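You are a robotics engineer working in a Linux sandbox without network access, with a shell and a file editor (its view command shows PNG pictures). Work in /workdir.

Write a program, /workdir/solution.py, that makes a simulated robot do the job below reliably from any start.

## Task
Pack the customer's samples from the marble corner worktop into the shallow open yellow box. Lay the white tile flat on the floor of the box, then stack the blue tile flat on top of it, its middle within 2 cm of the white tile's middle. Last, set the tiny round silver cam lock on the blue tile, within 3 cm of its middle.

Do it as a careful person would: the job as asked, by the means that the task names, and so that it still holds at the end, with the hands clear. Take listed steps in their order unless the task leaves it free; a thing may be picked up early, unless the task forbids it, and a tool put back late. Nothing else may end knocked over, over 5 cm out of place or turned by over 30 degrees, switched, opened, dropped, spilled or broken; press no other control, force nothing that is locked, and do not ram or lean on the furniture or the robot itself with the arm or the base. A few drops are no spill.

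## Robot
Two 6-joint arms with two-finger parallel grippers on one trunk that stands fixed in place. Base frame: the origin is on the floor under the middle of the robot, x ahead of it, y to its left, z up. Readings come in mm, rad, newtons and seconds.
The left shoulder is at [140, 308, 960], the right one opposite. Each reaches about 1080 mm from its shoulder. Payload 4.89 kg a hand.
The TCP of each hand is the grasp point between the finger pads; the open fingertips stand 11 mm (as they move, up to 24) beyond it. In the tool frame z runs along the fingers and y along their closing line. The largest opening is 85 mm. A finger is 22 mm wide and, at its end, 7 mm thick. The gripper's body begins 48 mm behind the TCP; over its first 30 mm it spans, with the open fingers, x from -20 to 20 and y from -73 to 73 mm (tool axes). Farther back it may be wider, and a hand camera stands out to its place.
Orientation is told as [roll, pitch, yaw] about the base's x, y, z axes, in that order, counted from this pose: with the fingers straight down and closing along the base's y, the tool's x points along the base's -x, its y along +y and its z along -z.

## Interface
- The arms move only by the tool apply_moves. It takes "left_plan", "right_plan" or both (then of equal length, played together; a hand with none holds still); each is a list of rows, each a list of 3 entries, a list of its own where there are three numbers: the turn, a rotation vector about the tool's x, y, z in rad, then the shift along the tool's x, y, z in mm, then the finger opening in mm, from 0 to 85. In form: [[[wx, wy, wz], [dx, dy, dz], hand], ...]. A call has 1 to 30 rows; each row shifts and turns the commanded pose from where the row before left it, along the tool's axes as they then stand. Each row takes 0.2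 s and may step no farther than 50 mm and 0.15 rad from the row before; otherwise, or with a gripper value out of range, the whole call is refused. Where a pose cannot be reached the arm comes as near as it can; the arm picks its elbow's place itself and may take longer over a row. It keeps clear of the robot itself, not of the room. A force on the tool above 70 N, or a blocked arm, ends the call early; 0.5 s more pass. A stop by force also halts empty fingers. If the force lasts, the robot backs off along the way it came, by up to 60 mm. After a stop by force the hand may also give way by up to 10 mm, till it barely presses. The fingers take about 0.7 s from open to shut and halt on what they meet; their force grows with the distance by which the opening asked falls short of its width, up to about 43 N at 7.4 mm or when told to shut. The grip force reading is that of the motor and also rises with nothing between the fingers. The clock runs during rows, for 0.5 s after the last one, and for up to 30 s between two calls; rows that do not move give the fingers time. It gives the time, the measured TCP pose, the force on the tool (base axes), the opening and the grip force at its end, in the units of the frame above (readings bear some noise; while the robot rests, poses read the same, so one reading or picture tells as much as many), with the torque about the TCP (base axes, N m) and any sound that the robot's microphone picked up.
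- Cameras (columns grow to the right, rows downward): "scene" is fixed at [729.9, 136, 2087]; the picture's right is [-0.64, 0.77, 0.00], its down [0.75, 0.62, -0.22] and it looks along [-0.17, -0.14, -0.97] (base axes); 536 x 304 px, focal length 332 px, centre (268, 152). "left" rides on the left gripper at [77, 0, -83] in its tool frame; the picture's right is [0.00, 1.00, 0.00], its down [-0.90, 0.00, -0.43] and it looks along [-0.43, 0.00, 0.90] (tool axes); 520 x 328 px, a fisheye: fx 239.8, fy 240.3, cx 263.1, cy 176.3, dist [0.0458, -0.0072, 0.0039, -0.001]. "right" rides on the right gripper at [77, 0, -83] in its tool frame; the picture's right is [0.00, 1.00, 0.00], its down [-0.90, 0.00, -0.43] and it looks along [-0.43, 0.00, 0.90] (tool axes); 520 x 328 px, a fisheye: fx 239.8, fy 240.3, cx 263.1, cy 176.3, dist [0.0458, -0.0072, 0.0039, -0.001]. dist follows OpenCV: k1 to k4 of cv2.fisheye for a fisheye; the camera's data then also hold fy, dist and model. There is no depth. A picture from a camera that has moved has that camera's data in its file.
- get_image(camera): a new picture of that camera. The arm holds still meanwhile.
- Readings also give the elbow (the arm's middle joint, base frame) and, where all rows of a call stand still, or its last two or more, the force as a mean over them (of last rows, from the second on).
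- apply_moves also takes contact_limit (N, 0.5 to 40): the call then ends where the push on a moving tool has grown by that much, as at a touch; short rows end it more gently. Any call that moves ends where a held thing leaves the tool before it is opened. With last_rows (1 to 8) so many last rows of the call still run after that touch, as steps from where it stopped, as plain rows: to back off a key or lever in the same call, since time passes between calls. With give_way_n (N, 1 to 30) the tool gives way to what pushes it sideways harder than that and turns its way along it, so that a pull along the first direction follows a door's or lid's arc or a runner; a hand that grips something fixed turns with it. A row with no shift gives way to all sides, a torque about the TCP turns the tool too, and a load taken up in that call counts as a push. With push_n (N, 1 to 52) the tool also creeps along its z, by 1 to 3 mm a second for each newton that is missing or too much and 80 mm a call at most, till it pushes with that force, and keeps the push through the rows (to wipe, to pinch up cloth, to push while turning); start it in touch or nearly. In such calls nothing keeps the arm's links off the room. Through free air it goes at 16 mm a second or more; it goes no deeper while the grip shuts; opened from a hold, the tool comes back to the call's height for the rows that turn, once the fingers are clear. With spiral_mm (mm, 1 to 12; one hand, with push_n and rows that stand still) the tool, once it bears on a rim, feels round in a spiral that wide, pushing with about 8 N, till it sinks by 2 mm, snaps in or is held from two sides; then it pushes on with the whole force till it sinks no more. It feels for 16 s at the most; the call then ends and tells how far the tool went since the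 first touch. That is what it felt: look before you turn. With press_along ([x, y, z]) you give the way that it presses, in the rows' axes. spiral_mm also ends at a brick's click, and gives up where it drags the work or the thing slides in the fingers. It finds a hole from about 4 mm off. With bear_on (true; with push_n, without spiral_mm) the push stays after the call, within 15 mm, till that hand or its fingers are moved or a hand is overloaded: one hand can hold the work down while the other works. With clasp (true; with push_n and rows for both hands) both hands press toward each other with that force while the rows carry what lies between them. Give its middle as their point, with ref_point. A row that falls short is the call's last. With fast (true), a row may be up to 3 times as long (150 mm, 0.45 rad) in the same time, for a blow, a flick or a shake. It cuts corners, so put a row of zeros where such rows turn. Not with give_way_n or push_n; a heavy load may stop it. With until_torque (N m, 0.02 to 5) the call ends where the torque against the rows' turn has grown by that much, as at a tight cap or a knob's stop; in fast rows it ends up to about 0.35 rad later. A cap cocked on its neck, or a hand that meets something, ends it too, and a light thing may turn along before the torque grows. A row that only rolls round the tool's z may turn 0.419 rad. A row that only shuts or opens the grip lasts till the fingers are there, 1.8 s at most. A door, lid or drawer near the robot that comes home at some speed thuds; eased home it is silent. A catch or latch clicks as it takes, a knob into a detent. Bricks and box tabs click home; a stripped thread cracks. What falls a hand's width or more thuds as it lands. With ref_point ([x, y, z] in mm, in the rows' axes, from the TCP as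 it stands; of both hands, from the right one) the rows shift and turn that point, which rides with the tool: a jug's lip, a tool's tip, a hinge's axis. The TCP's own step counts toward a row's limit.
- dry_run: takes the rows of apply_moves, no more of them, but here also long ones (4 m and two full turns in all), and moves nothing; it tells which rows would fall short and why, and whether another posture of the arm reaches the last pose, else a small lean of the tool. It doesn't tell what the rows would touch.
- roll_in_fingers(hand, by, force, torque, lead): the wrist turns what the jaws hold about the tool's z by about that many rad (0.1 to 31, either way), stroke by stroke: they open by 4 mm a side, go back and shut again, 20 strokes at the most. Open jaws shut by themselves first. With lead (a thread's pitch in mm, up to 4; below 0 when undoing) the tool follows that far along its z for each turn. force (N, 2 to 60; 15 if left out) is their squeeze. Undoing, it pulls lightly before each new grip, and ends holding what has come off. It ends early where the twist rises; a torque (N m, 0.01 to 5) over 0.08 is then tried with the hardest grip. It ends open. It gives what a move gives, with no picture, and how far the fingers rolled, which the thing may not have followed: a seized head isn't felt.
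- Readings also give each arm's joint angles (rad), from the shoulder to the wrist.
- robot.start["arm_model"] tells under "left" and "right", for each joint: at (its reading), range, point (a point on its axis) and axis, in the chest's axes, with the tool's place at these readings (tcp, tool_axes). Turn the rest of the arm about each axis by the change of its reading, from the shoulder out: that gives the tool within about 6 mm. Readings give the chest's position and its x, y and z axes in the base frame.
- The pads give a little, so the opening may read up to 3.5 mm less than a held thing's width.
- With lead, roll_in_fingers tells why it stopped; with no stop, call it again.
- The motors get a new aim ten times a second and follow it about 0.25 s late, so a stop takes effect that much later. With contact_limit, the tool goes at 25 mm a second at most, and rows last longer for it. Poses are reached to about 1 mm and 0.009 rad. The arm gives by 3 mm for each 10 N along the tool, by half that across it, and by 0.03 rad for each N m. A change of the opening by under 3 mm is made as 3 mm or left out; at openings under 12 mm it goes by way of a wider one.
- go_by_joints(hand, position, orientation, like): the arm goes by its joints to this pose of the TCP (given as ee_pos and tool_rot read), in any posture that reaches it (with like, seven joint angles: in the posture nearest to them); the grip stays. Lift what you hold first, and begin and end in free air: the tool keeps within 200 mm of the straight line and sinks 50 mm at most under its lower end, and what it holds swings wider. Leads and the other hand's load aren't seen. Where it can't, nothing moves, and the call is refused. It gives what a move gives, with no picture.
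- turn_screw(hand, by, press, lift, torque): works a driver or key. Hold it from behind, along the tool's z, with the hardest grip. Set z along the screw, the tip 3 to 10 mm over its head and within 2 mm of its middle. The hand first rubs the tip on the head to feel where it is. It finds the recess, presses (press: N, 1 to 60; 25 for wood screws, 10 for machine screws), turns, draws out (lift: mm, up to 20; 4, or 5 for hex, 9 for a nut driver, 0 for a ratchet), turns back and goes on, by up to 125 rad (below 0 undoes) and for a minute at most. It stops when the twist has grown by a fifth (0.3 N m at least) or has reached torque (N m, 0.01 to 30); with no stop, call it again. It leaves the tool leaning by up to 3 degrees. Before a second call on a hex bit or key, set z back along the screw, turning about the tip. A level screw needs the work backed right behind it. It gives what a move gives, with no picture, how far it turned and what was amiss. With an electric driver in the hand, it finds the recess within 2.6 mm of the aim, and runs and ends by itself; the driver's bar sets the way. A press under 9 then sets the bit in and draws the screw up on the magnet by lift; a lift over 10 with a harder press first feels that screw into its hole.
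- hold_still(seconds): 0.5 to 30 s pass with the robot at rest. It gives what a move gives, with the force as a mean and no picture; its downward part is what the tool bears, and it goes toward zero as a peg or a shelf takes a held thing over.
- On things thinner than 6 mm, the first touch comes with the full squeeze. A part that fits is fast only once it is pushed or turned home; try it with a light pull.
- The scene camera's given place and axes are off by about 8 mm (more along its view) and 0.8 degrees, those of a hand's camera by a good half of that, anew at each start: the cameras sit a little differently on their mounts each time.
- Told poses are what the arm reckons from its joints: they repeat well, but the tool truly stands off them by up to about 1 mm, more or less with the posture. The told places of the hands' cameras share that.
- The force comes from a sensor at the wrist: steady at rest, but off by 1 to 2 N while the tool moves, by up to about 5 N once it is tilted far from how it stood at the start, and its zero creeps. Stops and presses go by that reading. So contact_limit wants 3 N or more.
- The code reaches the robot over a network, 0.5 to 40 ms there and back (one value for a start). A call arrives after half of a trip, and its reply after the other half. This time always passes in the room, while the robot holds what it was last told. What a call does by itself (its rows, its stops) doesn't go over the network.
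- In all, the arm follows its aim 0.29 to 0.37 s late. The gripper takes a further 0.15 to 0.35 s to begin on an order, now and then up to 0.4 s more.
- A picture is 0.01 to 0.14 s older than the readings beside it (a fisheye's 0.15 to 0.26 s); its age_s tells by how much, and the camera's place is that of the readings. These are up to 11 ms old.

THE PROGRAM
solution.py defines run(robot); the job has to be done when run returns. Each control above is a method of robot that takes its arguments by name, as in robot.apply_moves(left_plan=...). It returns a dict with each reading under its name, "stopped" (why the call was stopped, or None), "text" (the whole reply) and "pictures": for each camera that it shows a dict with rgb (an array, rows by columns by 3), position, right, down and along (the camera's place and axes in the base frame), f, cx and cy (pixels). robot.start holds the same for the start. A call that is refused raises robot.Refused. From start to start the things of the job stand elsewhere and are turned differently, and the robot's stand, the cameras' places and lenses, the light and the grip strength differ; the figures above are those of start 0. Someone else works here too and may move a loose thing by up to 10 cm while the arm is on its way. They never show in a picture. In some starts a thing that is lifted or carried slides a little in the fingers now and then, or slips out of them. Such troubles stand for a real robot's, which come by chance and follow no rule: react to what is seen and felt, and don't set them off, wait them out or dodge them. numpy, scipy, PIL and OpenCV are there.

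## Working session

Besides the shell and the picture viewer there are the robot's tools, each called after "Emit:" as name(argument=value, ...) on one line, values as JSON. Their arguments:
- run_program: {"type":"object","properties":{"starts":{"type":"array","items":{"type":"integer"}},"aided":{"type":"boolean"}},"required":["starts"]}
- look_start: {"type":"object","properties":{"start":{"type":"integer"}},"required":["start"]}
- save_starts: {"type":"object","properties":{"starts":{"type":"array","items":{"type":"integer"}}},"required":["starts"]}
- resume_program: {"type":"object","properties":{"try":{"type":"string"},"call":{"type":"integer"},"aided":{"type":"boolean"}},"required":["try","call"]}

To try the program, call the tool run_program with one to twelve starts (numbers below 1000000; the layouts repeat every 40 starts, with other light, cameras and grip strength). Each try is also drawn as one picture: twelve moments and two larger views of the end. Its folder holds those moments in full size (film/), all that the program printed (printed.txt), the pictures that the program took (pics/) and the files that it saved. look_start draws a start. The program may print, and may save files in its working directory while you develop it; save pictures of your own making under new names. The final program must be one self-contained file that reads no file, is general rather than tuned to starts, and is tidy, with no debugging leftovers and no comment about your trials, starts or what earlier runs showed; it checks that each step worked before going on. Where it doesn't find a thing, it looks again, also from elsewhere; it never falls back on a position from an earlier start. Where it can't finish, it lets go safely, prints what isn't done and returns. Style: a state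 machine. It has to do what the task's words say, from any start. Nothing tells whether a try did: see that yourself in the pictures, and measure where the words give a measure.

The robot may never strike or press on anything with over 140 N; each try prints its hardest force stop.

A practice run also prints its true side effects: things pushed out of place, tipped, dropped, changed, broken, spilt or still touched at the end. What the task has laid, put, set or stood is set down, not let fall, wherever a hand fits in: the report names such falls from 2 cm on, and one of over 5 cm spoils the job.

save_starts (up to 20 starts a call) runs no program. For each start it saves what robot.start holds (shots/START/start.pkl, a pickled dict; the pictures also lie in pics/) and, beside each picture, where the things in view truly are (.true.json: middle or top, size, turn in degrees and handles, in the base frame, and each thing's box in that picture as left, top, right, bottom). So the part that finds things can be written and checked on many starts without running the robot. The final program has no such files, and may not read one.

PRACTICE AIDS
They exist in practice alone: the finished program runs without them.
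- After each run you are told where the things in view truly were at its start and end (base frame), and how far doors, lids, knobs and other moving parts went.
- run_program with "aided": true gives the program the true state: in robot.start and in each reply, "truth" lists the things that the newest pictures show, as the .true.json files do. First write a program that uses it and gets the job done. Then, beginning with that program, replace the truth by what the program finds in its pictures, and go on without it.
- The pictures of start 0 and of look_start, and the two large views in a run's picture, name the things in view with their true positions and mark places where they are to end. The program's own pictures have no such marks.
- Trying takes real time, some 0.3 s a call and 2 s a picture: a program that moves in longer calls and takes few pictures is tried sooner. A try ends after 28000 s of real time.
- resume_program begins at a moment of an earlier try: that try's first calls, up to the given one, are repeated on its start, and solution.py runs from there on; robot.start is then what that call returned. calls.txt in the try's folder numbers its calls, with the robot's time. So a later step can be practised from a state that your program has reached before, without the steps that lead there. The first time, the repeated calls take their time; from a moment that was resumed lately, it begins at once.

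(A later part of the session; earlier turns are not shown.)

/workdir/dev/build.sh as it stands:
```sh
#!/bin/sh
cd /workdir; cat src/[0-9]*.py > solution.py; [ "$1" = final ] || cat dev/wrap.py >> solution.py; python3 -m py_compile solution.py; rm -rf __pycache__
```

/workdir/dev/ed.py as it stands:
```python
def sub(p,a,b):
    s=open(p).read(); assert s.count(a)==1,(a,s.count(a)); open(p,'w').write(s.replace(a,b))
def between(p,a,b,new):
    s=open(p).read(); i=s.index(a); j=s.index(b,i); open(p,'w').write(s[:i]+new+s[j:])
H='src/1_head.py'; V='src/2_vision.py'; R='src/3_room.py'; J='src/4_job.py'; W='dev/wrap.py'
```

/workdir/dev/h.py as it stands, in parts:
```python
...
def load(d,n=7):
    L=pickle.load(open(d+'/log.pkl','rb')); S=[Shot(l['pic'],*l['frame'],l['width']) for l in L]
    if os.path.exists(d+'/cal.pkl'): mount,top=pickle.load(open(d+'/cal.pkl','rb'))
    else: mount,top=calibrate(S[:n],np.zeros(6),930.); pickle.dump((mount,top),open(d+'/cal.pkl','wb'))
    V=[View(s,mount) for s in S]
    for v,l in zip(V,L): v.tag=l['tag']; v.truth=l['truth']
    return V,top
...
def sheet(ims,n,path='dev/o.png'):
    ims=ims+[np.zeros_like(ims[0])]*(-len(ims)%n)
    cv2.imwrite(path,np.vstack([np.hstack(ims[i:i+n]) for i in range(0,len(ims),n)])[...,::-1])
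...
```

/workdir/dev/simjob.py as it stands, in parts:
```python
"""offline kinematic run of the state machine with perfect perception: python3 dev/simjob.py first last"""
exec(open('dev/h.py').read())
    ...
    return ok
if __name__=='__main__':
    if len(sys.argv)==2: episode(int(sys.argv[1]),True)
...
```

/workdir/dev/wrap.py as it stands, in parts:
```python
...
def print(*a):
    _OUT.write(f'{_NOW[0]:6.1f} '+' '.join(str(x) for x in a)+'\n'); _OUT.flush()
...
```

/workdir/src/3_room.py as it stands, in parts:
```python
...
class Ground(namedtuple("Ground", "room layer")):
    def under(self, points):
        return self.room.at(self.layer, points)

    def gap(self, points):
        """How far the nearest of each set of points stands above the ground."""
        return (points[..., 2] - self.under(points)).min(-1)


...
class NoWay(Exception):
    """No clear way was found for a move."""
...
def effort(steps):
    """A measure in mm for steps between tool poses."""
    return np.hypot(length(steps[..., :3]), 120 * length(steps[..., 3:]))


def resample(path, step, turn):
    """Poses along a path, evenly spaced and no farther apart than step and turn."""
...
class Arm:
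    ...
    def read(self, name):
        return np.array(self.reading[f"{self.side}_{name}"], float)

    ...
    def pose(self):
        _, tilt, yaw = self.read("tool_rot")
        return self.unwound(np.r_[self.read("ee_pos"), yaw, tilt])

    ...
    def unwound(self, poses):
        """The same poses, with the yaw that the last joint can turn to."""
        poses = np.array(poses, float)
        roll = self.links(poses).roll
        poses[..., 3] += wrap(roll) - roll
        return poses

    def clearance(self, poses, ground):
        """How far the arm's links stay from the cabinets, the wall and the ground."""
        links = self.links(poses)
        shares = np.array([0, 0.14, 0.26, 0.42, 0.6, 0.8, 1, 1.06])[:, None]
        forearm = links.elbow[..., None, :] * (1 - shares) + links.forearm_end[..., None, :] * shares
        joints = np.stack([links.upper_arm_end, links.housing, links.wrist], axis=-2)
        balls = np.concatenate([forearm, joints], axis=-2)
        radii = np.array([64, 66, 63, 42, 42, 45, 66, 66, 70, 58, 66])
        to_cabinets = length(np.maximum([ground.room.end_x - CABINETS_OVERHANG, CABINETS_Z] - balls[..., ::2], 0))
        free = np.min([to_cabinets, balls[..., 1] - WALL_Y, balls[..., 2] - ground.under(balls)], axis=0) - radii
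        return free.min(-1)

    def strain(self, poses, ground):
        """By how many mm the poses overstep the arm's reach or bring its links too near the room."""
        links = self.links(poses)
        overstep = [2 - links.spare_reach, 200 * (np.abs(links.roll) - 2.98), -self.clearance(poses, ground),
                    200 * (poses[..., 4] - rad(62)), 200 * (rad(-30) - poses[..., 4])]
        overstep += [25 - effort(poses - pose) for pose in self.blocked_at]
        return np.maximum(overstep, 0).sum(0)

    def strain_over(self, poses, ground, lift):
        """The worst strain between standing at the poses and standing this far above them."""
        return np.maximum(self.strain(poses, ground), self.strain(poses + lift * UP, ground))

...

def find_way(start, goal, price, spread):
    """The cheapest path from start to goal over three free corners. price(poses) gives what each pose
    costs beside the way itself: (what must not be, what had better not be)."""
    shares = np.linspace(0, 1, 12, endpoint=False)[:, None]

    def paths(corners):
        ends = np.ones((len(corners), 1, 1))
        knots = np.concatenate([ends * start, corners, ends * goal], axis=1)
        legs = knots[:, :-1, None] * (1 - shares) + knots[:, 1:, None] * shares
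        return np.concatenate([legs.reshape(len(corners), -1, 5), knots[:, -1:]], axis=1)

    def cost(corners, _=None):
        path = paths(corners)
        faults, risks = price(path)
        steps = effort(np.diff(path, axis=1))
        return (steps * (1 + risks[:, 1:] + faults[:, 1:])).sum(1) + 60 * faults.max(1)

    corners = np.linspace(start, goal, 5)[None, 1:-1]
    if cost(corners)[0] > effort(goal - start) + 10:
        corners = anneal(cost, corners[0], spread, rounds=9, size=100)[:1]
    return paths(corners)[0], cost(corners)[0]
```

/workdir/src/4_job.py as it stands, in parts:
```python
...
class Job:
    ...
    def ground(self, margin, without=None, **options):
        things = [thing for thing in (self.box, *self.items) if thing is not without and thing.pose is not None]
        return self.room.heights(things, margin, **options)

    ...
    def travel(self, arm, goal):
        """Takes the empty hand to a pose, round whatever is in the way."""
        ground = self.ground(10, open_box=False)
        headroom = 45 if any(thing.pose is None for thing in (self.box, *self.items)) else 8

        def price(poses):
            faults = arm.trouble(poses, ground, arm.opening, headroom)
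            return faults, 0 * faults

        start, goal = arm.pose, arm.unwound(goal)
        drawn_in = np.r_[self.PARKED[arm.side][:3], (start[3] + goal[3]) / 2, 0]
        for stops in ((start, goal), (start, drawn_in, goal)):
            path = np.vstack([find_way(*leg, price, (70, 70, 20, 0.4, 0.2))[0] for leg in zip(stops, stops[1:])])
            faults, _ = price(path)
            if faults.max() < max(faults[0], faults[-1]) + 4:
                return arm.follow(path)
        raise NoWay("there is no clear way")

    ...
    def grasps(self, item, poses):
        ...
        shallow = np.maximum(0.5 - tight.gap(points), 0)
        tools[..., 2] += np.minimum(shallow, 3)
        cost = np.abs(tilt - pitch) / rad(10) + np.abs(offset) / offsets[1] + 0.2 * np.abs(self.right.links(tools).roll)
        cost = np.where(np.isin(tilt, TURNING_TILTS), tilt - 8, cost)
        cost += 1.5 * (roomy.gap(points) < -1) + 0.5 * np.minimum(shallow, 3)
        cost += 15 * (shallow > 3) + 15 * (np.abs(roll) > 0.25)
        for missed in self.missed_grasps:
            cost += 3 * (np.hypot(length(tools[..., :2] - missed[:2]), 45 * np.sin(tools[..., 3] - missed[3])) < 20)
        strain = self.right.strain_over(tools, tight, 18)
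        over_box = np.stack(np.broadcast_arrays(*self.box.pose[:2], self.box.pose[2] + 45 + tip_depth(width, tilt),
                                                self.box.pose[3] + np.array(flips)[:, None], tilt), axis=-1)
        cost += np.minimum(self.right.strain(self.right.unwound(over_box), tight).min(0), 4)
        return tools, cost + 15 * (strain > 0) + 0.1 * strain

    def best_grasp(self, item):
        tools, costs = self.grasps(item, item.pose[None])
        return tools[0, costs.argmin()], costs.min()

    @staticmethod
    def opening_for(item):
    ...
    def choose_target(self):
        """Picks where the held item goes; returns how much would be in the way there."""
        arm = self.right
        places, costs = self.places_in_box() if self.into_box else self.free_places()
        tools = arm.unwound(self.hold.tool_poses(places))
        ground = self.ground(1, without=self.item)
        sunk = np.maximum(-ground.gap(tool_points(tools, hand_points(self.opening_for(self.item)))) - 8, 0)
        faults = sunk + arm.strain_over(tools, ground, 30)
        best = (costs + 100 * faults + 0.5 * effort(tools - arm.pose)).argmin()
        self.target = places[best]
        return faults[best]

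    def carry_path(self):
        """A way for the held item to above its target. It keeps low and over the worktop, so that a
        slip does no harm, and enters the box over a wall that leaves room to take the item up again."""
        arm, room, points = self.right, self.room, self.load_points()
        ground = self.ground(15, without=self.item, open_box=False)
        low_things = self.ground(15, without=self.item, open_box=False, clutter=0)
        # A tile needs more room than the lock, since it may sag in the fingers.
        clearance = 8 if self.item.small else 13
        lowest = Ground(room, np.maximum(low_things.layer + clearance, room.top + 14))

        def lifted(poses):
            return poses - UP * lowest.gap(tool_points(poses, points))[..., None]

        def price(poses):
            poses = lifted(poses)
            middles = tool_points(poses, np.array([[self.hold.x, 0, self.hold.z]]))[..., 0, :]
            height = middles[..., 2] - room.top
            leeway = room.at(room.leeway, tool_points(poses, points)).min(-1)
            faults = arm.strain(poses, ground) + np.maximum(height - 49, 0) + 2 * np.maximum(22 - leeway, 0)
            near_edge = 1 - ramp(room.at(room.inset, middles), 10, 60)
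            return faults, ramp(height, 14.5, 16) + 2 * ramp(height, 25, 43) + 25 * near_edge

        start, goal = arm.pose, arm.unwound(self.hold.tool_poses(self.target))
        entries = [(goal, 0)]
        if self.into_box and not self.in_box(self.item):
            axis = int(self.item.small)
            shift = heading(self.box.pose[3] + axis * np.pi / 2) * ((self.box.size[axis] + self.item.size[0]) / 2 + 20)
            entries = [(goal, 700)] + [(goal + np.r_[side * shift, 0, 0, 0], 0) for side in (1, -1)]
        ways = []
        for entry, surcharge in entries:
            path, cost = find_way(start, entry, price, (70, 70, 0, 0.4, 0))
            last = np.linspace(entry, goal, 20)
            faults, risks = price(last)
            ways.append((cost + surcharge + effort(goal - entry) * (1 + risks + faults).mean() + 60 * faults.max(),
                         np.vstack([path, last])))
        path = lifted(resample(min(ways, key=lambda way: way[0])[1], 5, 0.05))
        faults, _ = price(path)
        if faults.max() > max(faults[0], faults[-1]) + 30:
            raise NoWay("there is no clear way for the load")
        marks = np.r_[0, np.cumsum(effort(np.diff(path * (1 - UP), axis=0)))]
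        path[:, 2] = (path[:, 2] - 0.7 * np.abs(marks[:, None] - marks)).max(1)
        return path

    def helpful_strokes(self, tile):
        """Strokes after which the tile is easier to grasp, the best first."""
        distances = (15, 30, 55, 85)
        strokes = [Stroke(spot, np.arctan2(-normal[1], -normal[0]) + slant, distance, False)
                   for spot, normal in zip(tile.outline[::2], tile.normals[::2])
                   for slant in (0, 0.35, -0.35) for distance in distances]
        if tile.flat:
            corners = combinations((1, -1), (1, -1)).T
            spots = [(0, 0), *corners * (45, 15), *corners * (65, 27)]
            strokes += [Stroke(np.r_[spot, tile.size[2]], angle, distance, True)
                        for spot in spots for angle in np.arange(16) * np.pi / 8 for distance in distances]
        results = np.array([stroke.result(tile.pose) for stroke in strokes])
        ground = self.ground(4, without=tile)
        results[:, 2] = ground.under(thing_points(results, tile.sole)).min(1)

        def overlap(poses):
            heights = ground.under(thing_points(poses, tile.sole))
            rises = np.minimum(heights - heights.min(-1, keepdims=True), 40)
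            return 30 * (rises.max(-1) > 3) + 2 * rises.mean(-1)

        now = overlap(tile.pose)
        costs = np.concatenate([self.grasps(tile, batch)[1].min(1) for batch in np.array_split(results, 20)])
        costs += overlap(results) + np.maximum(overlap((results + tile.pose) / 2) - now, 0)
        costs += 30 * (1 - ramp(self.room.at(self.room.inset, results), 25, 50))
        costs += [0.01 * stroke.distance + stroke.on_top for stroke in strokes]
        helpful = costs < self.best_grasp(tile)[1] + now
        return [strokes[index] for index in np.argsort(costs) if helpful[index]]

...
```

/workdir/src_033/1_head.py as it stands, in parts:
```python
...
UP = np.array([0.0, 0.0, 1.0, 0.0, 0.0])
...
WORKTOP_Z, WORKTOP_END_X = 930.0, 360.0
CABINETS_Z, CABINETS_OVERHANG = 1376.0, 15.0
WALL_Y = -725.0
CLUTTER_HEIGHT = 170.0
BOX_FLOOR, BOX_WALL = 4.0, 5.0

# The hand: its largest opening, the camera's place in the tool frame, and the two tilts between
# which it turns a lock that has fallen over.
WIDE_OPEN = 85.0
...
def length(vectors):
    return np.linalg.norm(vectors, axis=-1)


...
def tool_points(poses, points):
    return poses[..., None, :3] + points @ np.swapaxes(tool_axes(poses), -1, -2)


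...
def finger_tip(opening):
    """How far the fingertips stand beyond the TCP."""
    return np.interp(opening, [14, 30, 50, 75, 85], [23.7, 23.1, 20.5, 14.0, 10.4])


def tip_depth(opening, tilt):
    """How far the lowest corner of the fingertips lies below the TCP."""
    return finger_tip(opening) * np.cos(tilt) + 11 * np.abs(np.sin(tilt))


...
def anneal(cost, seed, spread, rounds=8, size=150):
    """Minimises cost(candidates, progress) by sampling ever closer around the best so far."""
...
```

```bash
cd /workdir; cat > /tmp/a.py <<'EOF'
import os; os.environ['CLEAR']='-9'
src=open('dev/simjob.py').read().replace("if __name__=='__main__':","if 0:")
exec(src)
code=open('src/4_job.py').read()
i=code.index('    def carry_path'); j=code.index('    def helpful_strokes')
import textwrap
body=textwrap.dedent(code[i:j]).replace("    return path\n","""    g0=Ground(room,0*ground.layer); c=arm.clearance(path,g0); raw=arm.clearance(lifted(path),g0)
    if c.min()<-2:
        k=c.argmin(); builtins.print(self.item.name,'after',c.min().round(1),'before',raw.min().round(1),'k',k,len(path),'z',path[k,2].round(),lifted(path)[k,2].round(),'hold',np.array(self.hold).round(2),'costs',[round(w[0]) for w in ways],'from',(start*[1,1,1,57.3,57.3]).round(),'at',(path[k]*[1,1,1,57.3,57.3]).round(),'to',(goal*[1,1,1,57.3,57.3]).round())
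    return path
""")
exec(body); Job.carry_path=carry_path
with mp.Pool(2) as p: p.map(episode,[7,14,27,28,30,33,51],1)
EOF
python3 /tmp/a.py | grep after
```

```text
white tile after -4.4 before -4.4 k 92 112 z 998.0 998.0 hold [-3.1  19.37  0.52] costs [2059, 1713, 2046] from [954.   1. 950. 172.  30.] at [ 584. -224.  998.   57.   30.] to [ 533. -303.  954.   57.   30.]
white tile after -3.2 before -3.2 k 64 131 z 993.0 993.0 hold [ 0.  14.7  0. ] costs [1564, 5471, 1431] from [752.  53. 945. -23.   0.] at [ 694. -257.  993.  -41.    0.] to [ 477. -210.  949.  -48.    0.]
white tile after -3.3 before -3.3 k 109 124 z 998.0 998.0 hold [-4.02 19.74  0.61] costs [2136, 1723, 2150] from [969. -10. 950. 173.  35.] at [ 571. -244.  998.   57.   35.] to [ 533. -302.  954.   57.   35.]
blue tile after -3.9 before -3.9 k 17 53 z 994.0 994.0 hold [ 0.  14.7  0. ] costs [1552, 4582, 1154] from [ 717. -276.  946.   -0.    0.] at [ 688. -214.  994.   -9.    0.] to [ 518. -186.  958.   -9.    0.]
blue tile after -3.3 before -3.3 k 34 71 z 993.0 993.0 hold [ 0.  14.7  0. ] costs [1694, 3347, 1412] from [ 709. -133.  945.    2.    0.] at [ 680. -206.  993.  -85.    0.] to [ 696. -383.  957.  -85.    0.]
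blue tile after -3.3 before -3.3 k 6 43 z 993.0 993.0 hold [ 0.  14.7  0. ] costs [1530, 2827, 1235] from [ 680. -186.  945.  -81.    0.] at [ 680. -206.  993.  -85.    0.] to [ 696. -383.  957.  -85.    0.]
white tile after -3.3 before -3.3 k 101 116 z 998.0 998.0 hold [-4.02 19.74  0.61] costs [2012, 1523, 2198] from [969. -10. 950. 173.  35.] at [ 571. -244.  998.   57.   35.] to [ 533. -302.  954.   57.   35.]
white tile after -4.3 before -4.3 k 57 93 z 996.0 996.0 hold [-14.32  19.18  -0.17] costs [1848, 1472, 2044] from [852.  15. 948. -36. -10.] at [ 633. -149.  996. -123.  -10.] to [ 538. -294.  952. -123.  -10.]
white tile after -2.9 before -2.9 k 56 124 z 994.0 994.0 hold [ 0.  14.7  0. ] costs [1507, 5159, 1418] from [779.  12. 946. -19.   0.] at [ 697. -253.  994.  -36.    0.] to [ 477. -210.  950.  -48.    0.]
```

```bash
cd /workdir; cat > /tmp/e.py <<'EOF'
exec(open('dev/ed.py').read())
sub(J,"faults = arm.strain(poses, ground) + np.maximum(height - 49, 0)","faults = 8 * arm.strain(poses, ground) + np.maximum(height - 49, 0)")
sub(J,"faults = sunk + arm.strain_over(tools, ground, 30)","faults = sunk + arm.strain_over(tools, ground, 42 if self.into_box else 18)")
sub(J,"if faults.max() < max(faults[0], faults[-1]) + 4:","if faults.max() < max(faults[0], faults[-1]) + 3:")
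sub(H,"CABINETS_Z, CABINETS_OVERHANG = 1376.0, 15.0","CABINETS_Z, CABINETS_OVERHANG = 1374.5, 16.5")
EOF
python3 /tmp/e.py; CLEAR=-1 timeout 570 python3 dev/simjob.py 0 110 2>&1 | cut -c1-260
```

```text
2 start47 360.0 near -3.3 carry white tile right [ 714. -189.  993.  -52.    0.] at 13/55
2 027_start47 OK box[ 497. -134.  136.] white[752.  53. 157.] blue[ 755. -292.    0.] lock[ 745. -380.  137.] picks 4 pushes 0 [] worst 3 carry white tile right [ 714. -189.  993.  -52.    0.] strain 3
6 start55 360.0 near -2.8 check white tile right [ 732. -416.  992.   34.   -3.] at 46/67
7 start45 360.0 near -2.1 carry blue tile right [ 685. -359.  986.   78.   10.] at 57/79
8 start58 360.0 near -1.9 carry blue tile right [ 694. -314.  983.  -18.    0.] at 7/34
12 start95 362.0 near -1.5 check white tile right [ 760. -412.  990.   20.    3.] at 49/64
14 033_start7 OK box[ 477. -210.  132.] white[752.  53. 157.] blue[ 755. -292.    0.] lock[ 687. -479.  110.] picks 5 pushes 0 ['A move in CARRY failed: there is no clear way for the load'] worst 0 
18 start127 362.0 near -1.2 carry white tile right [ 691. -301.  985.  -39.    0.] at 50/97
19 start135 364.0 near -1.4 check white tile right [ 754. -428.  996.   24.    6.] at 51/63
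20 start138 362.0 near -1.7 carry blue tile right [ 688. -275.  984.   -7.    0.] at 6/34
24 start47 360.0 near -2.0 carry white tile right [ 682. -284.  992.  -63.    0.] at 45/86
23 start5 362.0 near -1.7 check white tile right [ 628. -265.  998.  -49.   45.] at 22/104
25 027_start7 OK box[ 505. -188.  129.] white[752.  53. 157.] blue[ 755. -292.    0.] lock[ 645. -411.  127.] picks 5 pushes 0 [] worst 19 grasp cam lock right [ 529. -312.  959.   90.    0.] strain 0
33 031_start87 OK box[ 477. -210.  132.] white[779.  12. 161.] blue[ 755. -292.    0.] lock[ 645. -447.  121.] picks 5 pushes 0 ['A move in CARRY failed: there is no clear way for the load'] worst 0 
34 start95 362.0 near -2.9 check cam lock right [ 754. -423. 1005.    9.    6.] at 5/105
39 start125 360.0 near -1.6 carry white tile right [ 573. -229.  998.   68.   35.] at 121/122
40 start127 362.0 near -2.2 grasp cam lock right [ 732. -361.  977.    1.    6.] at 32/35
41 start135 364.0 near -1.4 check white tile right [ 754. -428.  996.   24.    6.] at 51/63
44 start18 362.0 near -1.1 locate cam lock right [ 729. -292.  960.  -63.   27.] at 74/97
47 027_start7 OK box[ 477. -210.  132.] white[752.  53. 157.] blue[ 675. -301.  -11.] lock[ 677. -431.  127.] picks 4 pushes 0 ['A move in CARRY failed: there is no clear way for the load'] worst 0 
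48 start43 360.0 near -2.4 grasp cam lock right [ 670. -250.  970.   44.   17.] at 6/37
49 start45 360.0 near -2.1 grasp cam lock right [ 714. -398.  967.    7.   14.] at 9/26
50 start55 360.0 near -2.8 check white tile right [ 732. -416.  992.   34.   -3.] at 46/67
50 030_start55 FAIL box[ 650. -376.  -78.] white[949.  27. -48.] blue[ 685. -119.   10.] lock[ 496. -393.  -48.] picks 3 pushes 1 ['A move in CHECK failed: there is no clear way', 'Not packed as asked: cam lock.'] worst 3 
51 start45 360.0 near -1.5 grasp cam lock right [ 738. -371.  973.  -15.   12.] at 11/32
52 start58 360.0 near -1.0 carry blue tile right [ 681. -254.  979.   -6.    0.] at 6/34
56 start95 362.0 near -1.2 check cam lock right [ 781. -400.  994.  -10.   -5.] at 18/43
63 start135 364.0 near -1.4 check white tile right [ 754. -428.  996.   24.    6.] at 51/63
64 start138 362.0 near -1.2 grasp cam lock right [ 713. -381.  970.   42.   14.] at 5/32
69 start7 360.0 near -3.5 carry white tile right [ 684. -277.  994.  -56.    0.] at 46/89
69 027_start7 OK box[ 477. -210.  132.] white[752.  53. 157.] blue[ 816. -306.   -6.] lock[ 677. -431.  127.] picks 3 pushes 0 [] worst 4 carry white tile right [ 684. -277.  994.  -56.    0.] strain 4
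68 start47 360.0 near -1.6 grasp cam lock right [ 603. -356.  967.   -8.   41.] at 52/61
72 start55 360.0 near -2.8 check white tile right [ 732. -416.  992.   34.   -3.] at 46/67
74 start58 360.0 near -1.0 carry blue tile right [ 681. -254.  979.   -6.    0.] at 6/34
76 start85 362.0 near -1.6 grasp cam lock right [ 687. -375.  968.   -7.   17.] at 7/20
78 start95 362.0 near -3.1 carry cam lock right [ 707. -339.  987.    0.    0.] at 31/49
78 032_start95 OK box[ 592. -346.  -74.] white[1005.    2.  -44.] blue[ 630. -151.    0.] lock[ 511. -443.  -40.] picks 12 pushes 1 [] worst 3 carry cam lock right [ 707. -339.  987.    0.    0.] strain 3
81 start85 360.0 near -2.1 check white tile right [ 497. -227.  991.    2.   51.] at 24/100
81 033_start85 OK box[ 529. -309.   57.] white[1062.   49.  155.] blue[ 750. -206.    0.] lock[ 683. -459.  -63.] picks 4 pushes 1 ['A move in CARRY failed: there is no clear way for the load'] worst 2 
83 start125 360.0 near -3.3 check white tile right [ 638. -277. 1012.  -53.   47.] at 20/110
83 034_start125 OK box[ 569. -312.   54.] white[1025.   45.  152.] blue[ 711. -147.   -6.] lock[ 683. -459.  -63.] picks 3 pushes 1 [] worst 3 check white tile right [ 638. -277. 1012.  -53.   47.] strain 3
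87 start163 364.0 near -1.4 grasp cam lock right [ 693. -268.  967.    2.   11.] at 4/22
87 035_start163 OK box[ 420. -239.  119.] white[892.  39. 149.] blue[750. -74.   0.] lock[ 639. -465.  107.] picks 8 pushes 0 [] worst 19 grasp cam lock right [ 519. -284.  960.  165.    0.] strain 0
89 start5 362.0 near -2.2 grasp cam lock right [ 758. -420.  988.   32.    7.] at 21/53
93 start45 360.0 near -4.7 carry blue tile right [ 694. -200.  994.    3.    0.] at 7/8
93 030_start45 OK box[ 529. -309.   57.] white[1025.   45.  152.] blue[ 694. -200.    3.] lock[ 704. -447.  -58.] picks 3 pushes 1 [] worst 5 carry blue tile right [ 694. -200.  994.    3.    0.] strain 5
94 030_start55 FAIL box[ 678. -454.  -77.] white[949.  27. -48.] blue[ 630. -151.    0.] lock[ 511. -443.  -40.] picks 0 pushes 1 ['A move in CHECK failed: there is no clear way', 'Not packed as asked: white tile, blue tile, cam lock.', "The hand couldn't draw
98 start85 362.0 near -1.8 grasp cam lock right [ 675. -369.  967.    2.   20.] at 7/19
100 start95 362.0 near -3.0 finish cam lock right [ 753. -352.  989.   60.    2.] at 2/19
102 033_start7 OK box[ 535. -243.  126.] white[752.  53. 157.] blue[ 755. -292.    0.] lock[ 677. -431.  127.] picks 4 pushes 0 ['A move in CARRY failed: there is no clear way for the load'] worst 0 
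105 034_start125 OK box[ 529. -309.   57.] white[1025.   45.  152.] blue[ 827. -144.   -0.] lock[ 683. -459.  -63.] picks 4 pushes 1 ['A move in CARRY failed: there is no clear way for the load'] worst 0 
106 start127 362.0 near -2.3 grasp cam lock right [ 714. -334.  975.  149.  -13.] at 12/18
107 start135 364.0 near -1.4 check white tile right [ 754. -428.  996.   24.    6.] at 51/63
108 of 110
```

```bash
cd /workdir; cat > /tmp/a.py <<'EOF'
exec(open('dev/h.py').read())
ims=[]
for s in (3,5,7,15,18,0):
    st=pickle.load(open(f'shots/{s}/start.pkl','rb')); p=st['pictures']['scene']; im=cv2.resize(p['rgb'],None,fx=1.2,fy=1.2); x0=460 if s==0 else 360
    def pr(q):
        d=np.array(q,float)-p['position']; return tuple((1.2*np.array([p['cx']+p['f']*(d@p['right'])/(d@p['along']),p['cy']+p['f']*(d@p['down'])/(d@p['along'])])).round().astype(int).tolist())
    for y,c in((-377,(255,0,0)),(-300,(0,160,0))): cv2.line(im,pr([x0-15,y,1376]),pr([x0+400,y,1376]),c,1)
    cv2.line(im,pr([x0-15,-725,1376]),pr([x0-15,-100,1376]),(0,0,255),1)
    ims.append(im); print(s,p['position'])
sheet(ims,2)
EOF
python3 /tmp/a.py
```

```text
3 [ 446.4  228.1 2038.4]
5 [ 750.3  299.  2081.3]
7 [1063.  -218.4 1789.4]
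15 [ -56.6 -607.3 1410.7]
18 [ 714.4   55.  2077.1]
0 [ 729.9  136.  2087. ]
```

View /workdir/dev/o.png

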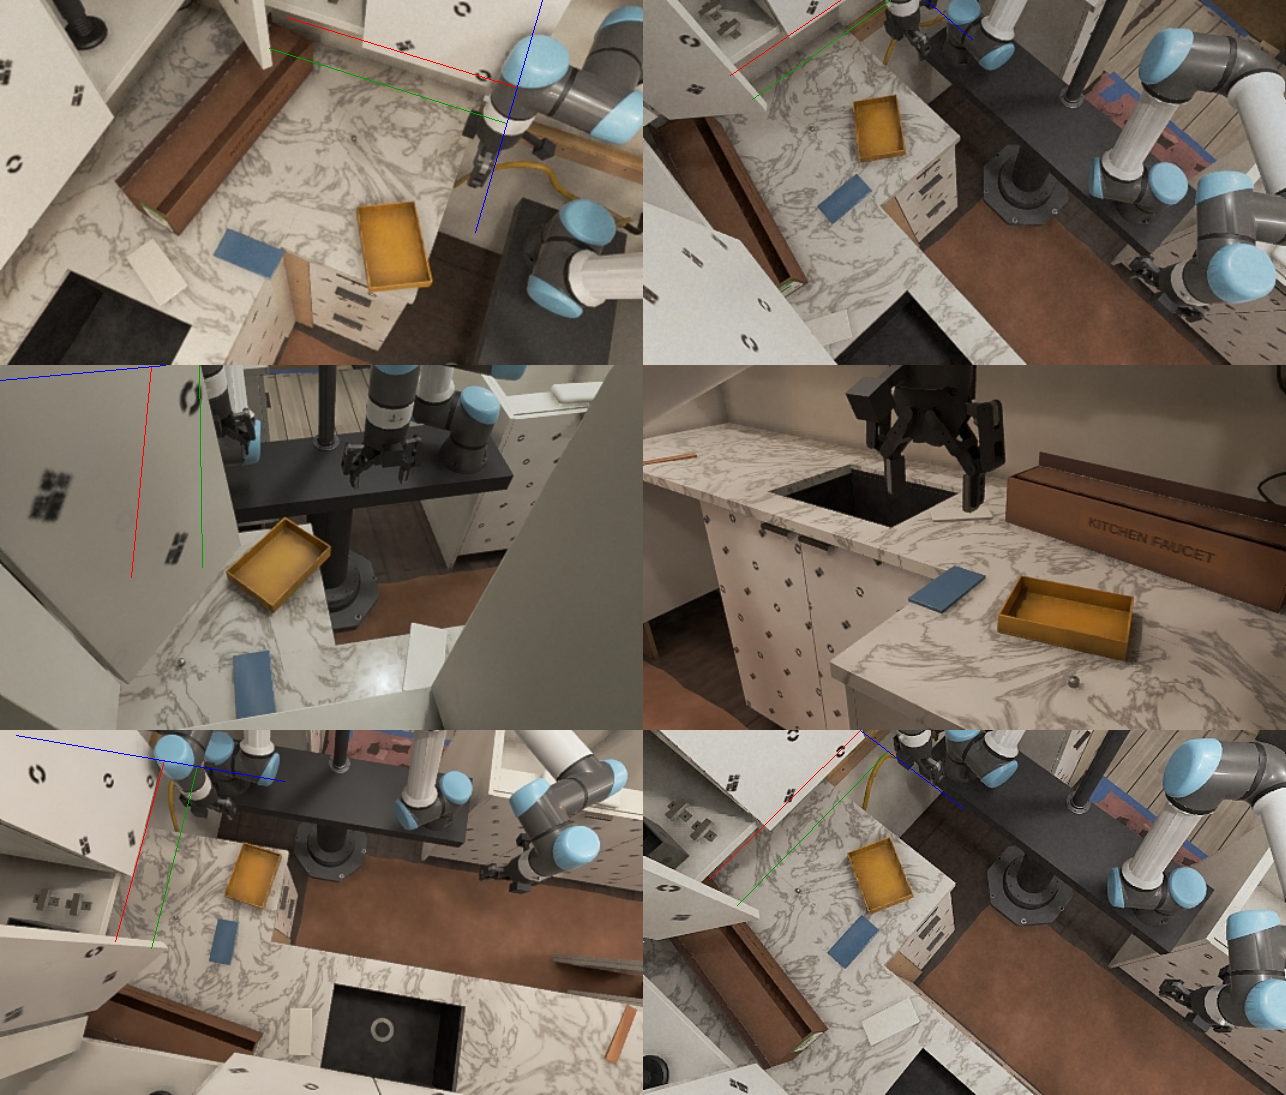

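```bash
cd /workdir; cat > /tmp/e.py <<'EOF'
exec(open('dev/ed.py').read())
sub(H,"""CABINETS_Z, CABINETS_OVERHANG = 1374.5, 16.5
WALL_Y = -725.0
""","""WALL_Y = -725.0
# The wall cabinets: their underside, and for the near row and the far one with its open door where they
# begin (in x from the worktop's end) and how far they reach to the left.
CABINETS_Z = 1374.5
CABINET_ROWS = [(-16.5, -368.0), (330.0, np.inf)]
""")
sub(R,"""        to_cabinets = length(np.maximum([ground.room.end_x - CABINETS_OVERHANG, CABINETS_Z] - balls[..., ::2], 0))
        free = np.min([to_cabinets, balls[..., 1] - WALL_Y, balls[..., 2] - ground.under(balls)], axis=0) - radii
        return free.min(-1)
""","""        gaps = [length(np.maximum(([ground.room.end_x + x, y, CABINETS_Z] - balls) * [1, -1, 1], 0))
                for x, y in CABINET_ROWS]
        gaps += [balls[..., 1] - WALL_Y, balls[..., 2] - ground.under(balls)]
        return (np.min(gaps, axis=0) - radii).min(-1)
""")
s=open(R).read(); s=s[:s.index("def find_way(")]+'''def way_cost(paths, price):
    """price(paths) gives what each pose costs beside the way itself: (what must not be, what had better not be)."""
    faults, risks = price(paths)
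    return (effort(np.diff(paths, axis=-2)) * (1 + risks + faults)[..., 1:]).sum(-1) + 60 * faults.max(-1)


def find_way(start, goal, price, spread):
    """The cheapest path from start to goal over three free corners. It searches harder while faults remain."""
    shares = np.linspace(0, 1, 12, endpoint=False)[:, None]

    def paths(corners):
        ends = np.ones((len(corners), 1, 1))
        knots = np.concatenate([ends * start, corners, ends * goal], axis=1)
        legs = knots[:, :-1, None] * (1 - shares) + knots[:, 1:, None] * shares
        return np.concatenate([legs.reshape(len(corners), -1, 5), knots[:, -1:]], axis=1)

    def cost(corners, _=None):
        return way_cost(paths(corners), price)

    corners = np.linspace(start, goal, 5)[None, 1:-1]
    if cost(corners)[0] > effort(goal - start) + 10:
        for size, width in ((100, 1), (200, 1.6), (300, 1)):
            corners = anneal(cost, corners[0], width * np.array(spread), rounds=9, size=size)[:1]
            faults = price(paths(corners))[0][0]
            if faults.max() < max(faults[0], faults[-1]) + 1:
                break
    return paths(corners)[0]
'''; open(R,'w').write(s)
sub(J,"find_way(*leg, price, (70, 70, 20, 0.4, 0.2))[0] for","find_way(*leg, price, (70, 70, 20, 0.4, 0.2)) for")
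sub(J,"""        def lifted(poses):
            return poses - UP * lowest.gap(tool_points(poses, points))[..., None]

        def price(poses):
            poses = lifted(poses)
""","""        def lifted(paths):
            \"\"\"The paths as low as they can go, with ramps where they climb or sink.\"\"\"
            level = paths * (1 - UP)
            z = -lowest.gap(tool_points(level, points))
            fall = 0.7 * np.cumsum(effort(np.diff(level, axis=-2, prepend=level[..., :1, :])), axis=-1)
            sinking = np.maximum.accumulate(z + fall, axis=-1) - fall
            climbing = np.maximum.accumulate((z - fall)[..., ::-1], axis=-1)[..., ::-1] + fall
            return level + UP * np.maximum(sinking, climbing)[..., None]

        def price(paths):
            poses = lifted(paths)
""")
between(J,"        ways = []\n","    def helpful_strokes",'''        ways = [(np.vstack([find_way(start, entry, price, (70, 70, 0, 0.4, 0)), np.linspace(entry, goal, 20)]), extra)
                for entry, extra in entries]
        path = resample(min(ways, key=lambda way: way_cost(way[0], price) + way[1])[0], 5, 0.05)
        faults, _ = price(path)
        if faults.max() > max(faults[0], faults[-1]) + 30:
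            raise NoWay("there is no clear way for the load")
        return lifted(path)

''')
EOF
python3 /tmp/e.py; python3 dev/mem.py | tail -4; CLEAR=-1 timeout 540 python3 dev/simjob.py 0 110 2>&1 | cut -c1-260
```

```text
free target: now 163 peak 189 MB, maxrss 342 MB, cpu 11.7
carry: now 163 peak 208 MB, maxrss 345 MB, cpu 13.2
look along: now 163 peak 196 MB, maxrss 345 MB, cpu 13.4
point: now 163 peak 196 MB, maxrss 345 MB, cpu 13.7
2 start47 360.0 near -3.4 carry white tile right [ 716. -177.  993.  -42.    0.] at 33/76
2 027_start47 OK box[ 497. -134.  136.] white[752.  53. 157.] blue[ 755. -292.    0.] lock[ 745. -380.  137.] picks 4 pushes 0 [] worst 3 carry white tile right [ 716. -177.  993.  -42.    0.] strain 3
27 start45 360.0 near -1.2 check white tile right [ 661. -291. 1012.  -60.   48.] at 23/113
47 start7 360.0 near -3.7 carry white tile right [ 686. -281.  994.  -58.    0.] at 25/67
47 027_start7 OK box[ 477. -210.  132.] white[752.  53. 157.] blue[ 675. -301.  -11.] lock[ 677. -431.  127.] picks 4 pushes 0 ['A move in CARRY failed: there is no clear way for the load'] worst 4 carry white tile right [ 686. -281.  994.  -58.    0.] strain 
52 start58 360.0 near -1.0 carry blue tile right [ 681. -254.  979.   -6.    0.] at 6/34
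55 031_start87 OK box[ 477. -210.  132.] white[752.  53. 157.] blue[ 754. -255.   -7.] lock[ 694. -509.  120.] picks 6 pushes 0 ['A move in CARRY failed: there is no clear way for the load'] worst 0 
56 start95 362.0 near -1.2 check white tile right [ 547. -491.  989.    1.   41.] at 33/69
58 start7 362.0 near -1.1 grasp cam lock right [ 715. -334.  979.  -12.    1.] at 4/14
60 start123 364.0 near -1.4 grasp cam lock right [ 680. -293.  966.   -0.   17.] at 6/23
74 start58 360.0 near -1.0 carry blue tile right [ 681. -254.  979.   -6.    0.] at 6/34
78 start95 362.0 near -2.5 carry cam lock right [ 700. -323.  986.   19.    0.] at 43/63
78 032_start95 OK box[ 592. -346.  -74.] white[1005.    2.  -44.] blue[ 630. -151.    0.] lock[ 511. -443.  -40.] picks 12 pushes 1 [] worst 3 
83 start125 360.0 near -1.1 carry blue tile right [ 656. -169.  985.  -37.    0.] at 11/47
87 start163 364.0 near -1.7 grasp cam lock right [ 671. -302.  967.   -3.   17.] at 6/21
90 start47 360.0 near -1.1 grasp cam lock right [ 685. -417.  964.   -2.   17.] at 6/19
93 start45 360.0 near -4.7 carry blue tile right [ 694. -200.  994.    3.    0.] at 7/8
93 030_start45 OK box[ 529. -309.   57.] white[1025.   45.  152.] blue[ 694. -200.    3.] lock[ 704. -447.  -58.] picks 3 pushes 1 [] worst 5 carry blue tile right [ 694. -200.  994.    3.    0.] strain 5
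98 031_start85 OK box[ 529. -309.   57.] white[1025.   45.  152.] blue[ 750. -206.    0.] lock[ 760. -416.  -59.] picks 6 pushes 1 ['A move in CARRY failed: there is no clear way for the load'] worst 0 
105 034_start125 OK box[ 529. -309.   57.] white[1025.   45.  152.] blue[ 827. -144.   -0.] lock[ 683. -459.  -63.] picks 4 pushes 1 ['A move in CARRY failed: there is no clear way for the load'] worst 0 
106 start127 362.0 near -2.4 grasp cam lock right [ 700. -372.  977.  152.  -16.] at 12/16
110 of 110
```

```bash
cd /workdir; cat > /tmp/e.py <<'EOF'
exec(open('dev/ed.py').read())
sub(J,"""        return tools, cost + 15 * (strain > 0) + 0.1 * strain
""","""        cost += np.clip(-self.right.clearance(tools + 48 * UP, tight), 0, 3)
        return tools, cost + 15 * (strain > 0) + 0.1 * strain
""")
EOF
python3 /tmp/e.py; CLEAR=-1.5 timeout 570 python3 dev/simjob.py 0 150 2>&1 | cut -c1-260
```

```text
2 start47 360.0 near -3.4 carry white tile right [ 716. -177.  993.  -42.    0.] at 33/76
2 027_start47 OK box[ 497. -134.  136.] white[752.  53. 157.] blue[ 755. -292.    0.] lock[ 745. -380.  137.] picks 5 pushes 0 [] worst 3 carry white tile right [ 716. -177.  993.  -42.    0.] strain 3
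11 start87 364.0 near -2.0 locate blue tile right [ 630. -322.  996.  -58.   39.] at 38/64
32 start85 362.0 near -1.6 recover cam lock right [ 697. -454.  981.   -4.   10.] at 2/3
47 start7 360.0 near -3.7 carry white tile right [ 686. -281.  994.  -58.    0.] at 25/67
47 027_start7 OK box[ 477. -210.  132.] white[752.  53. 157.] blue[ 675. -301.  -11.] lock[ 677. -431.  127.] picks 4 pushes 0 ['A move in CARRY failed: there is no clear way for the load'] worst 4 carry white tile right [ 686. -281.  994.  -58.    0.] strain 
55 031_start87 OK box[ 477. -210.  132.] white[752.  53. 157.] blue[ 754. -255.   -7.] lock[ 694. -509.  120.] picks 6 pushes 0 ['A move in CARRY failed: there is no clear way for the load'] worst 0 
78 start95 362.0 near -2.5 carry cam lock right [ 700. -323.  986.   19.    0.] at 43/63
78 032_start95 OK box[ 592. -346.  -74.] white[1005.    2.  -44.] blue[ 630. -151.    0.] lock[ 511. -443.  -40.] picks 12 pushes 1 [] worst 3 
87 start163 364.0 near -1.7 grasp cam lock right [ 671. -302.  967.   -3.   17.] at 6/21
98 start85 362.0 near -2.4 carry blue tile right [ 658. -164.  994.   56.    0.] at 19/49
98 031_start85 OK box[ 529. -309.   57.] white[1025.   45.  152.] blue[ 750. -206.    0.] lock[ 760. -416.  -59.] picks 6 pushes 1 ['A move in CARRY failed: there is no clear way for the load'] worst 2 
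105 034_start125 OK box[ 529. -309.   57.] white[1025.   45.  152.] blue[ 827. -144.   -0.] lock[ 683. -459.  -63.] picks 4 pushes 1 ['A move in CARRY failed: there is no clear way for the load'] worst 0 
106 start127 362.0 near -2.4 grasp cam lock right [ 700. -372.  977.  152.  -16.] at 12/16
116 030_start55 OK box[ 732. -339.  -88.] white[949.  27. -48.] blue[ 630. -151.    0.] lock[ 511. -443.  -40.] picks 16 pushes 1 [] worst 1 
```

```bash
cd /workdir; timeout 570 python3 dev/simjob.py 300 480 2>&1 | cut -c1-300; dev/build.sh
```

```text
302 032_start91 OK box[ 691. -342. -166.] white[940.  76.  -6.] blue[ 795. -193.    3.] lock[ 670. -130.  126.] picks 3 pushes 0 [] worst 5 set_down blue tile right [ 698. -328.  958.   14.    0.] strain 0
322 034_start124 OK box[ 622. -274.   74.] white[838.  76. -74.] blue[ 834. -156.    0.] lock[ 753. -263.  221.] picks 6 pushes 0 [] worst 15 grasp cam lock right [ 713. -295.  960. -166.  -18.] strain 0
326 034_start128 OK box[ 759. -292.  143.] white[947.  44. -15.] blue[849. -77.   0.] lock[ 667. -456.   80.] picks 46 pushes 0 [] worst 9 check cam lock right [ 660. -360.  968.   -0.    0.] strain 0
359 029_start99 FAIL box[ 708. -257. -153.] white[1109.   -2.  263.] blue[861. -15.   0.] lock[ 768. -422.  174.] picks 2 pushes 2 ['Not packed as asked: white tile, blue tile, cam lock.'] worst 0 
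390 032_start93 OK box[ 593. -261.  187.] white[915.  72. 266.] blue[ 785. -161.    0.] lock[ 697. -244.  -73.] picks 3 pushes 0 [] worst 31 carry cam lock right [ 697. -244.  958.   17.    0.] strain 0
411 034_start127 OK box[ 547. -151.  132.] white[752.  53. 157.] blue[ 755. -292.    0.] lock[ 677. -431.  127.] picks 3 pushes 0 [] worst 3 carry white tile right [ 732. -241.  992.  -45.    0.] strain 3
```

```bash
cd /workdir; timeout 400 python3 dev/simjob.py 326 2>&1 | grep -E "^(grasp|recover|set_down|push)" | cut -c1-130 | head -32; echo; CLEAR=-9 timeout 150 python3 dev/simjob.py 116 2>&1 | grep -E "^(grasp|recover|push)" | cut -c1-130 | head -20
```

```text
grasp ('white tile', array([947.  ,  44.  , 931.67,  -0.26])) True []
set_down ('white tile', array([ 759.06, -291.87,  979.67,    2.5 ])) True []
grasp ('blue tile', array([849.  , -77.  , 931.67,   0.  ])) True []
set_down ('blue tile', array([ 759.06, -291.87,  979.67,   -0.64])) True []
grasp ('cam lock', array([ 667.  , -456.  ,  931.67,    1.4 ])) True []
set_down ('cam lock', array([ 620.  , -420.  ,  945.67,   -0.  ])) False []
grasp ('cam lock', array([ 620.  , -420.  ,  931.67,   -0.  ])) True []
set_down ('cam lock', array([ 560.  , -400.  ,  945.67,   -0.  ])) False []
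grasp ('cam lock', array([ 560.  , -400.  ,  931.67,   -0.  ])) True []
set_down ('cam lock', array([ 520.  , -360.  ,  945.67,   -0.  ])) False []
grasp ('cam lock', array([ 520.  , -360.  ,  931.67,   -0.  ])) True []
set_down ('cam lock', array([ 500.  , -280.  ,  945.67,   -0.  ])) False []
grasp ('cam lock', array([ 500.  , -280.  ,  931.67,   -0.  ])) True []
set_down ('cam lock', array([ 520.  , -220.  ,  945.67,    0.  ])) False []
grasp ('cam lock', array([ 520.  , -220.  ,  931.67,    0.  ])) True []
set_down ('cam lock', array([ 560.  , -260.  ,  945.67,    0.  ])) False []
grasp ('cam lock', array([ 560.  , -260.  ,  931.67,    0.  ])) True []
set_down ('cam lock', array([ 600.  , -220.  ,  945.67,    0.  ])) False []
grasp ('cam lock', array([ 600.  , -220.  ,  931.67,    0.  ])) True []
set_down ('cam lock', array([ 560.  , -320.  ,  945.67,   -0.  ])) False []
grasp ('cam lock', array([ 560.  , -320.  ,  931.67,   -0.  ])) True []
set_down ('cam lock', array([ 600.  , -360.  ,  945.67,   -0.  ])) False []
grasp ('cam lock', array([ 600.  , -360.  ,  931.67,   -0.  ])) True []
set_down ('cam lock', array([ 500.  , -420.  ,  945.67,    0.  ])) False []
grasp ('cam lock', array([ 500.  , -420.  ,  931.67,    0.  ])) True []
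set_down ('cam lock', array([ 560.  , -460.  ,  945.67,   -0.52])) False []
grasp ('cam lock', array([ 560.  , -460.  ,  931.67,   -0.52])) True []
set_down ('cam lock', array([ 620.  , -480.  ,  945.67,   -0.52])) False []
grasp ('cam lock', array([ 620.  , -480.  ,  931.67,   -0.52])) True []
set_down ('cam lock', array([ 580.  , -520.  ,  945.67,   -0.52])) False []
grasp ('cam lock', array([ 580.  , -520.  ,  931.67,   -0.52])) True []
set_down ('cam lock', array([ 500.  , -480.  ,  945.67,   -0.52])) False []

push ('white tile', array([949.  ,  27.  , 930.61,  -0.84])) True []
grasp ('white tile', array([909.26,  15.51, 930.61,  -0.28])) True []
grasp ('blue tile', array([ 630.  , -151.  ,  930.61,    0.  ])) True []
grasp ('blue tile', array([ 480.  , -260.  ,  930.61,    0.  ])) True []
grasp ('blue tile', array([ 520.  , -300.  ,  930.61,   -0.  ])) True []
grasp ('blue tile', array([ 520.  , -220.  ,  930.61,    0.  ])) True []
grasp ('blue tile', array([ 460.  , -200.  ,  930.61,    0.  ])) True []
grasp ('blue tile', array([ 460.  , -320.  ,  930.61,    0.52])) True []
grasp ('blue tile', array([ 500.  , -360.  ,  930.61,   -0.  ])) True []
grasp ('blue tile', array([ 560.  , -360.  ,  930.61,   -1.05])) True []
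grasp ('blue tile', array([ 580.  , -300.  ,  930.61,   -1.57])) True []
grasp ('blue tile', array([ 580.  , -240.  ,  930.61,   -1.57])) True []
grasp ('blue tile', array([ 580.  , -180.  ,  930.61,    1.57])) True []
grasp ('blue tile', array([ 660.  , -100.  ,  930.61,   -0.  ])) True []
grasp ('blue tile', array([740.  , -80.  , 930.61,   0.  ])) True []
grasp ('blue tile', array([ 680.  , -160.  ,  930.61,    0.  ])) True []
grasp ('cam lock', array([ 511.  , -443.  ,  930.61,   -0.7 ])) True []
```

```bash
cd /workdir; cat > /tmp/e.py <<'EOF'
exec(open('dev/ed.py').read())
between(J,"        over_box = np.stack(","    def best_grasp",'''        return tools, cost + self.carrying_cost(item, tools, flips, tilt, offset, tight) + 15 * (strain > 0) + 0.1 * strain

''')
between(J,"        strain = self.right.strain_over(tools, tight, 18)\n","    def best_grasp",'''        strain = self.right.strain_over(tools, tight, 18)
        cost += 15 * (strain > 0) + 0.1 * strain
        # A good grasp also leaves the arm room to lift the item, and to hold it over the box.
        x, y, z, yaw = self.box.pose[:4]
        yaw, along = yaw + flips[:, None], offset + finger_tip(width) * np.sin(tilt)
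        over_box = np.stack(np.broadcast_arrays(x + along * np.cos(yaw), y + along * np.sin(yaw),
                                                z + CARRY_HEIGHT + tip_depth(width, tilt), yaw, tilt), axis=-1)
        cost += np.minimum(2 * self.right.strain(self.right.unwound(over_box), tight).min(0), 5)
        return tools, cost + np.clip(-self.right.clearance(tools + CARRY_HEIGHT * UP, tight), 0, 3)

''')
sub(J,"        faults = sunk + arm.strain_over(tools, ground, 42 if self.into_box else 18)\n","""        lift = self.room.top + CARRY_HEIGHT - places[0, 2] if self.into_box else 18
        faults = sunk + arm.strain_over(tools, ground, lift)
""")
sub(J,"np.maximum(height - 49, 0) + 2 * np.maximum(22 - leeway, 0)","np.maximum(height - CARRY_HEIGHT, 0) + 2 * np.maximum(22 - leeway, 0)")
sub(H,"BOX_FLOOR, BOX_WALL = 4.0, 5.0\n","""BOX_FLOOR, BOX_WALL = 4.0, 5.0
# The most that a load is lifted above the worktop: enough to pass over the box's rim.
CARRY_HEIGHT = 48.5
""")
EOF
python3 /tmp/e.py; awk 'length>120' src/*.py; CLEAR=-2 timeout 560 python3 dev/simjob.py 70 200 2>&1 | cut -c1-240
```

```text
            faults = 8 * arm.strain(poses, ground) + np.maximum(height - CARRY_HEIGHT, 0) + 2 * np.maximum(22 - leeway, 0)
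78 start95 362.0 near -2.5 carry cam lock right [ 700. -323.  986.   19.    0.] at 43/63
78 032_start95 OK box[ 592. -346.  -74.] white[1005.    2.  -44.] blue[ 630. -151.    0.] lock[ 511. -443.  -40.] picks 12 pushes 1 [] worst 3 
98 start85 362.0 near -2.4 carry blue tile right [ 658. -164.  994.   56.    0.] at 19/49
98 031_start85 OK box[ 529. -309.   57.] white[1025.   45.  152.] blue[ 750. -206.    0.] lock[ 760. -416.  -59.] picks 6 pushes 1 ['A move in CARRY failed: there is no clear way for the load'] worst 2 
105 034_start125 OK box[ 529. -309.   57.] white[1025.   45.  152.] blue[ 827. -144.   -0.] lock[ 683. -459.  -63.] picks 4 pushes 1 ['A move in CARRY failed: there is no clear way for the load'] worst 0 
106 start127 362.0 near -2.4 grasp cam lock right [ 700. -372.  977.  152.  -16.] at 12/16
127 start125 360.0 near -2.4 grasp cam lock right [ 734. -367.  975.  154.   -6.] at 9/17
129 start135 364.0 near -2.3 carry cam lock right [ 701. -391. 1003.   15.   20.] at 5/6
178 start47 360.0 near -2.9 carry white tile right [ 712. -244.  992.  -24.    0.] at 42/92
```

```bash
cd /workdir; timeout 570 python3 dev/simjob.py 320 480 2>&1 | cut -c1-260
```

```text
322 034_start124 OK box[ 622. -274.   74.] white[838.  76. -74.] blue[ 834. -156.    0.] lock[ 753. -263.  221.] picks 6 pushes 0 [] worst 15 grasp cam lock right [ 713. -295.  960. -166.  -18.] strain 0
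359 029_start99 FAIL box[ 708. -257. -153.] white[1109.   -2.  263.] blue[861. -15.   0.] lock[ 768. -422.  174.] picks 2 pushes 2 ['Not packed as asked: white tile, blue tile, cam lock.'] worst 0 
390 032_start93 OK box[ 593. -261.  187.] white[915.  72. 266.] blue[ 785. -161.    0.] lock[ 697. -244.  -73.] picks 3 pushes 0 [] worst 31 carry cam lock right [ 697. -244.  958.   17.    0.] strain 0
411 034_start127 OK box[ 547. -151.  132.] white[752.  53. 157.] blue[ 755. -292.    0.] lock[ 677. -431.  127.] picks 3 pushes 0 [] worst 3 carry white tile right [ 732. -241.  992.  -45.    0.] strain 3
```

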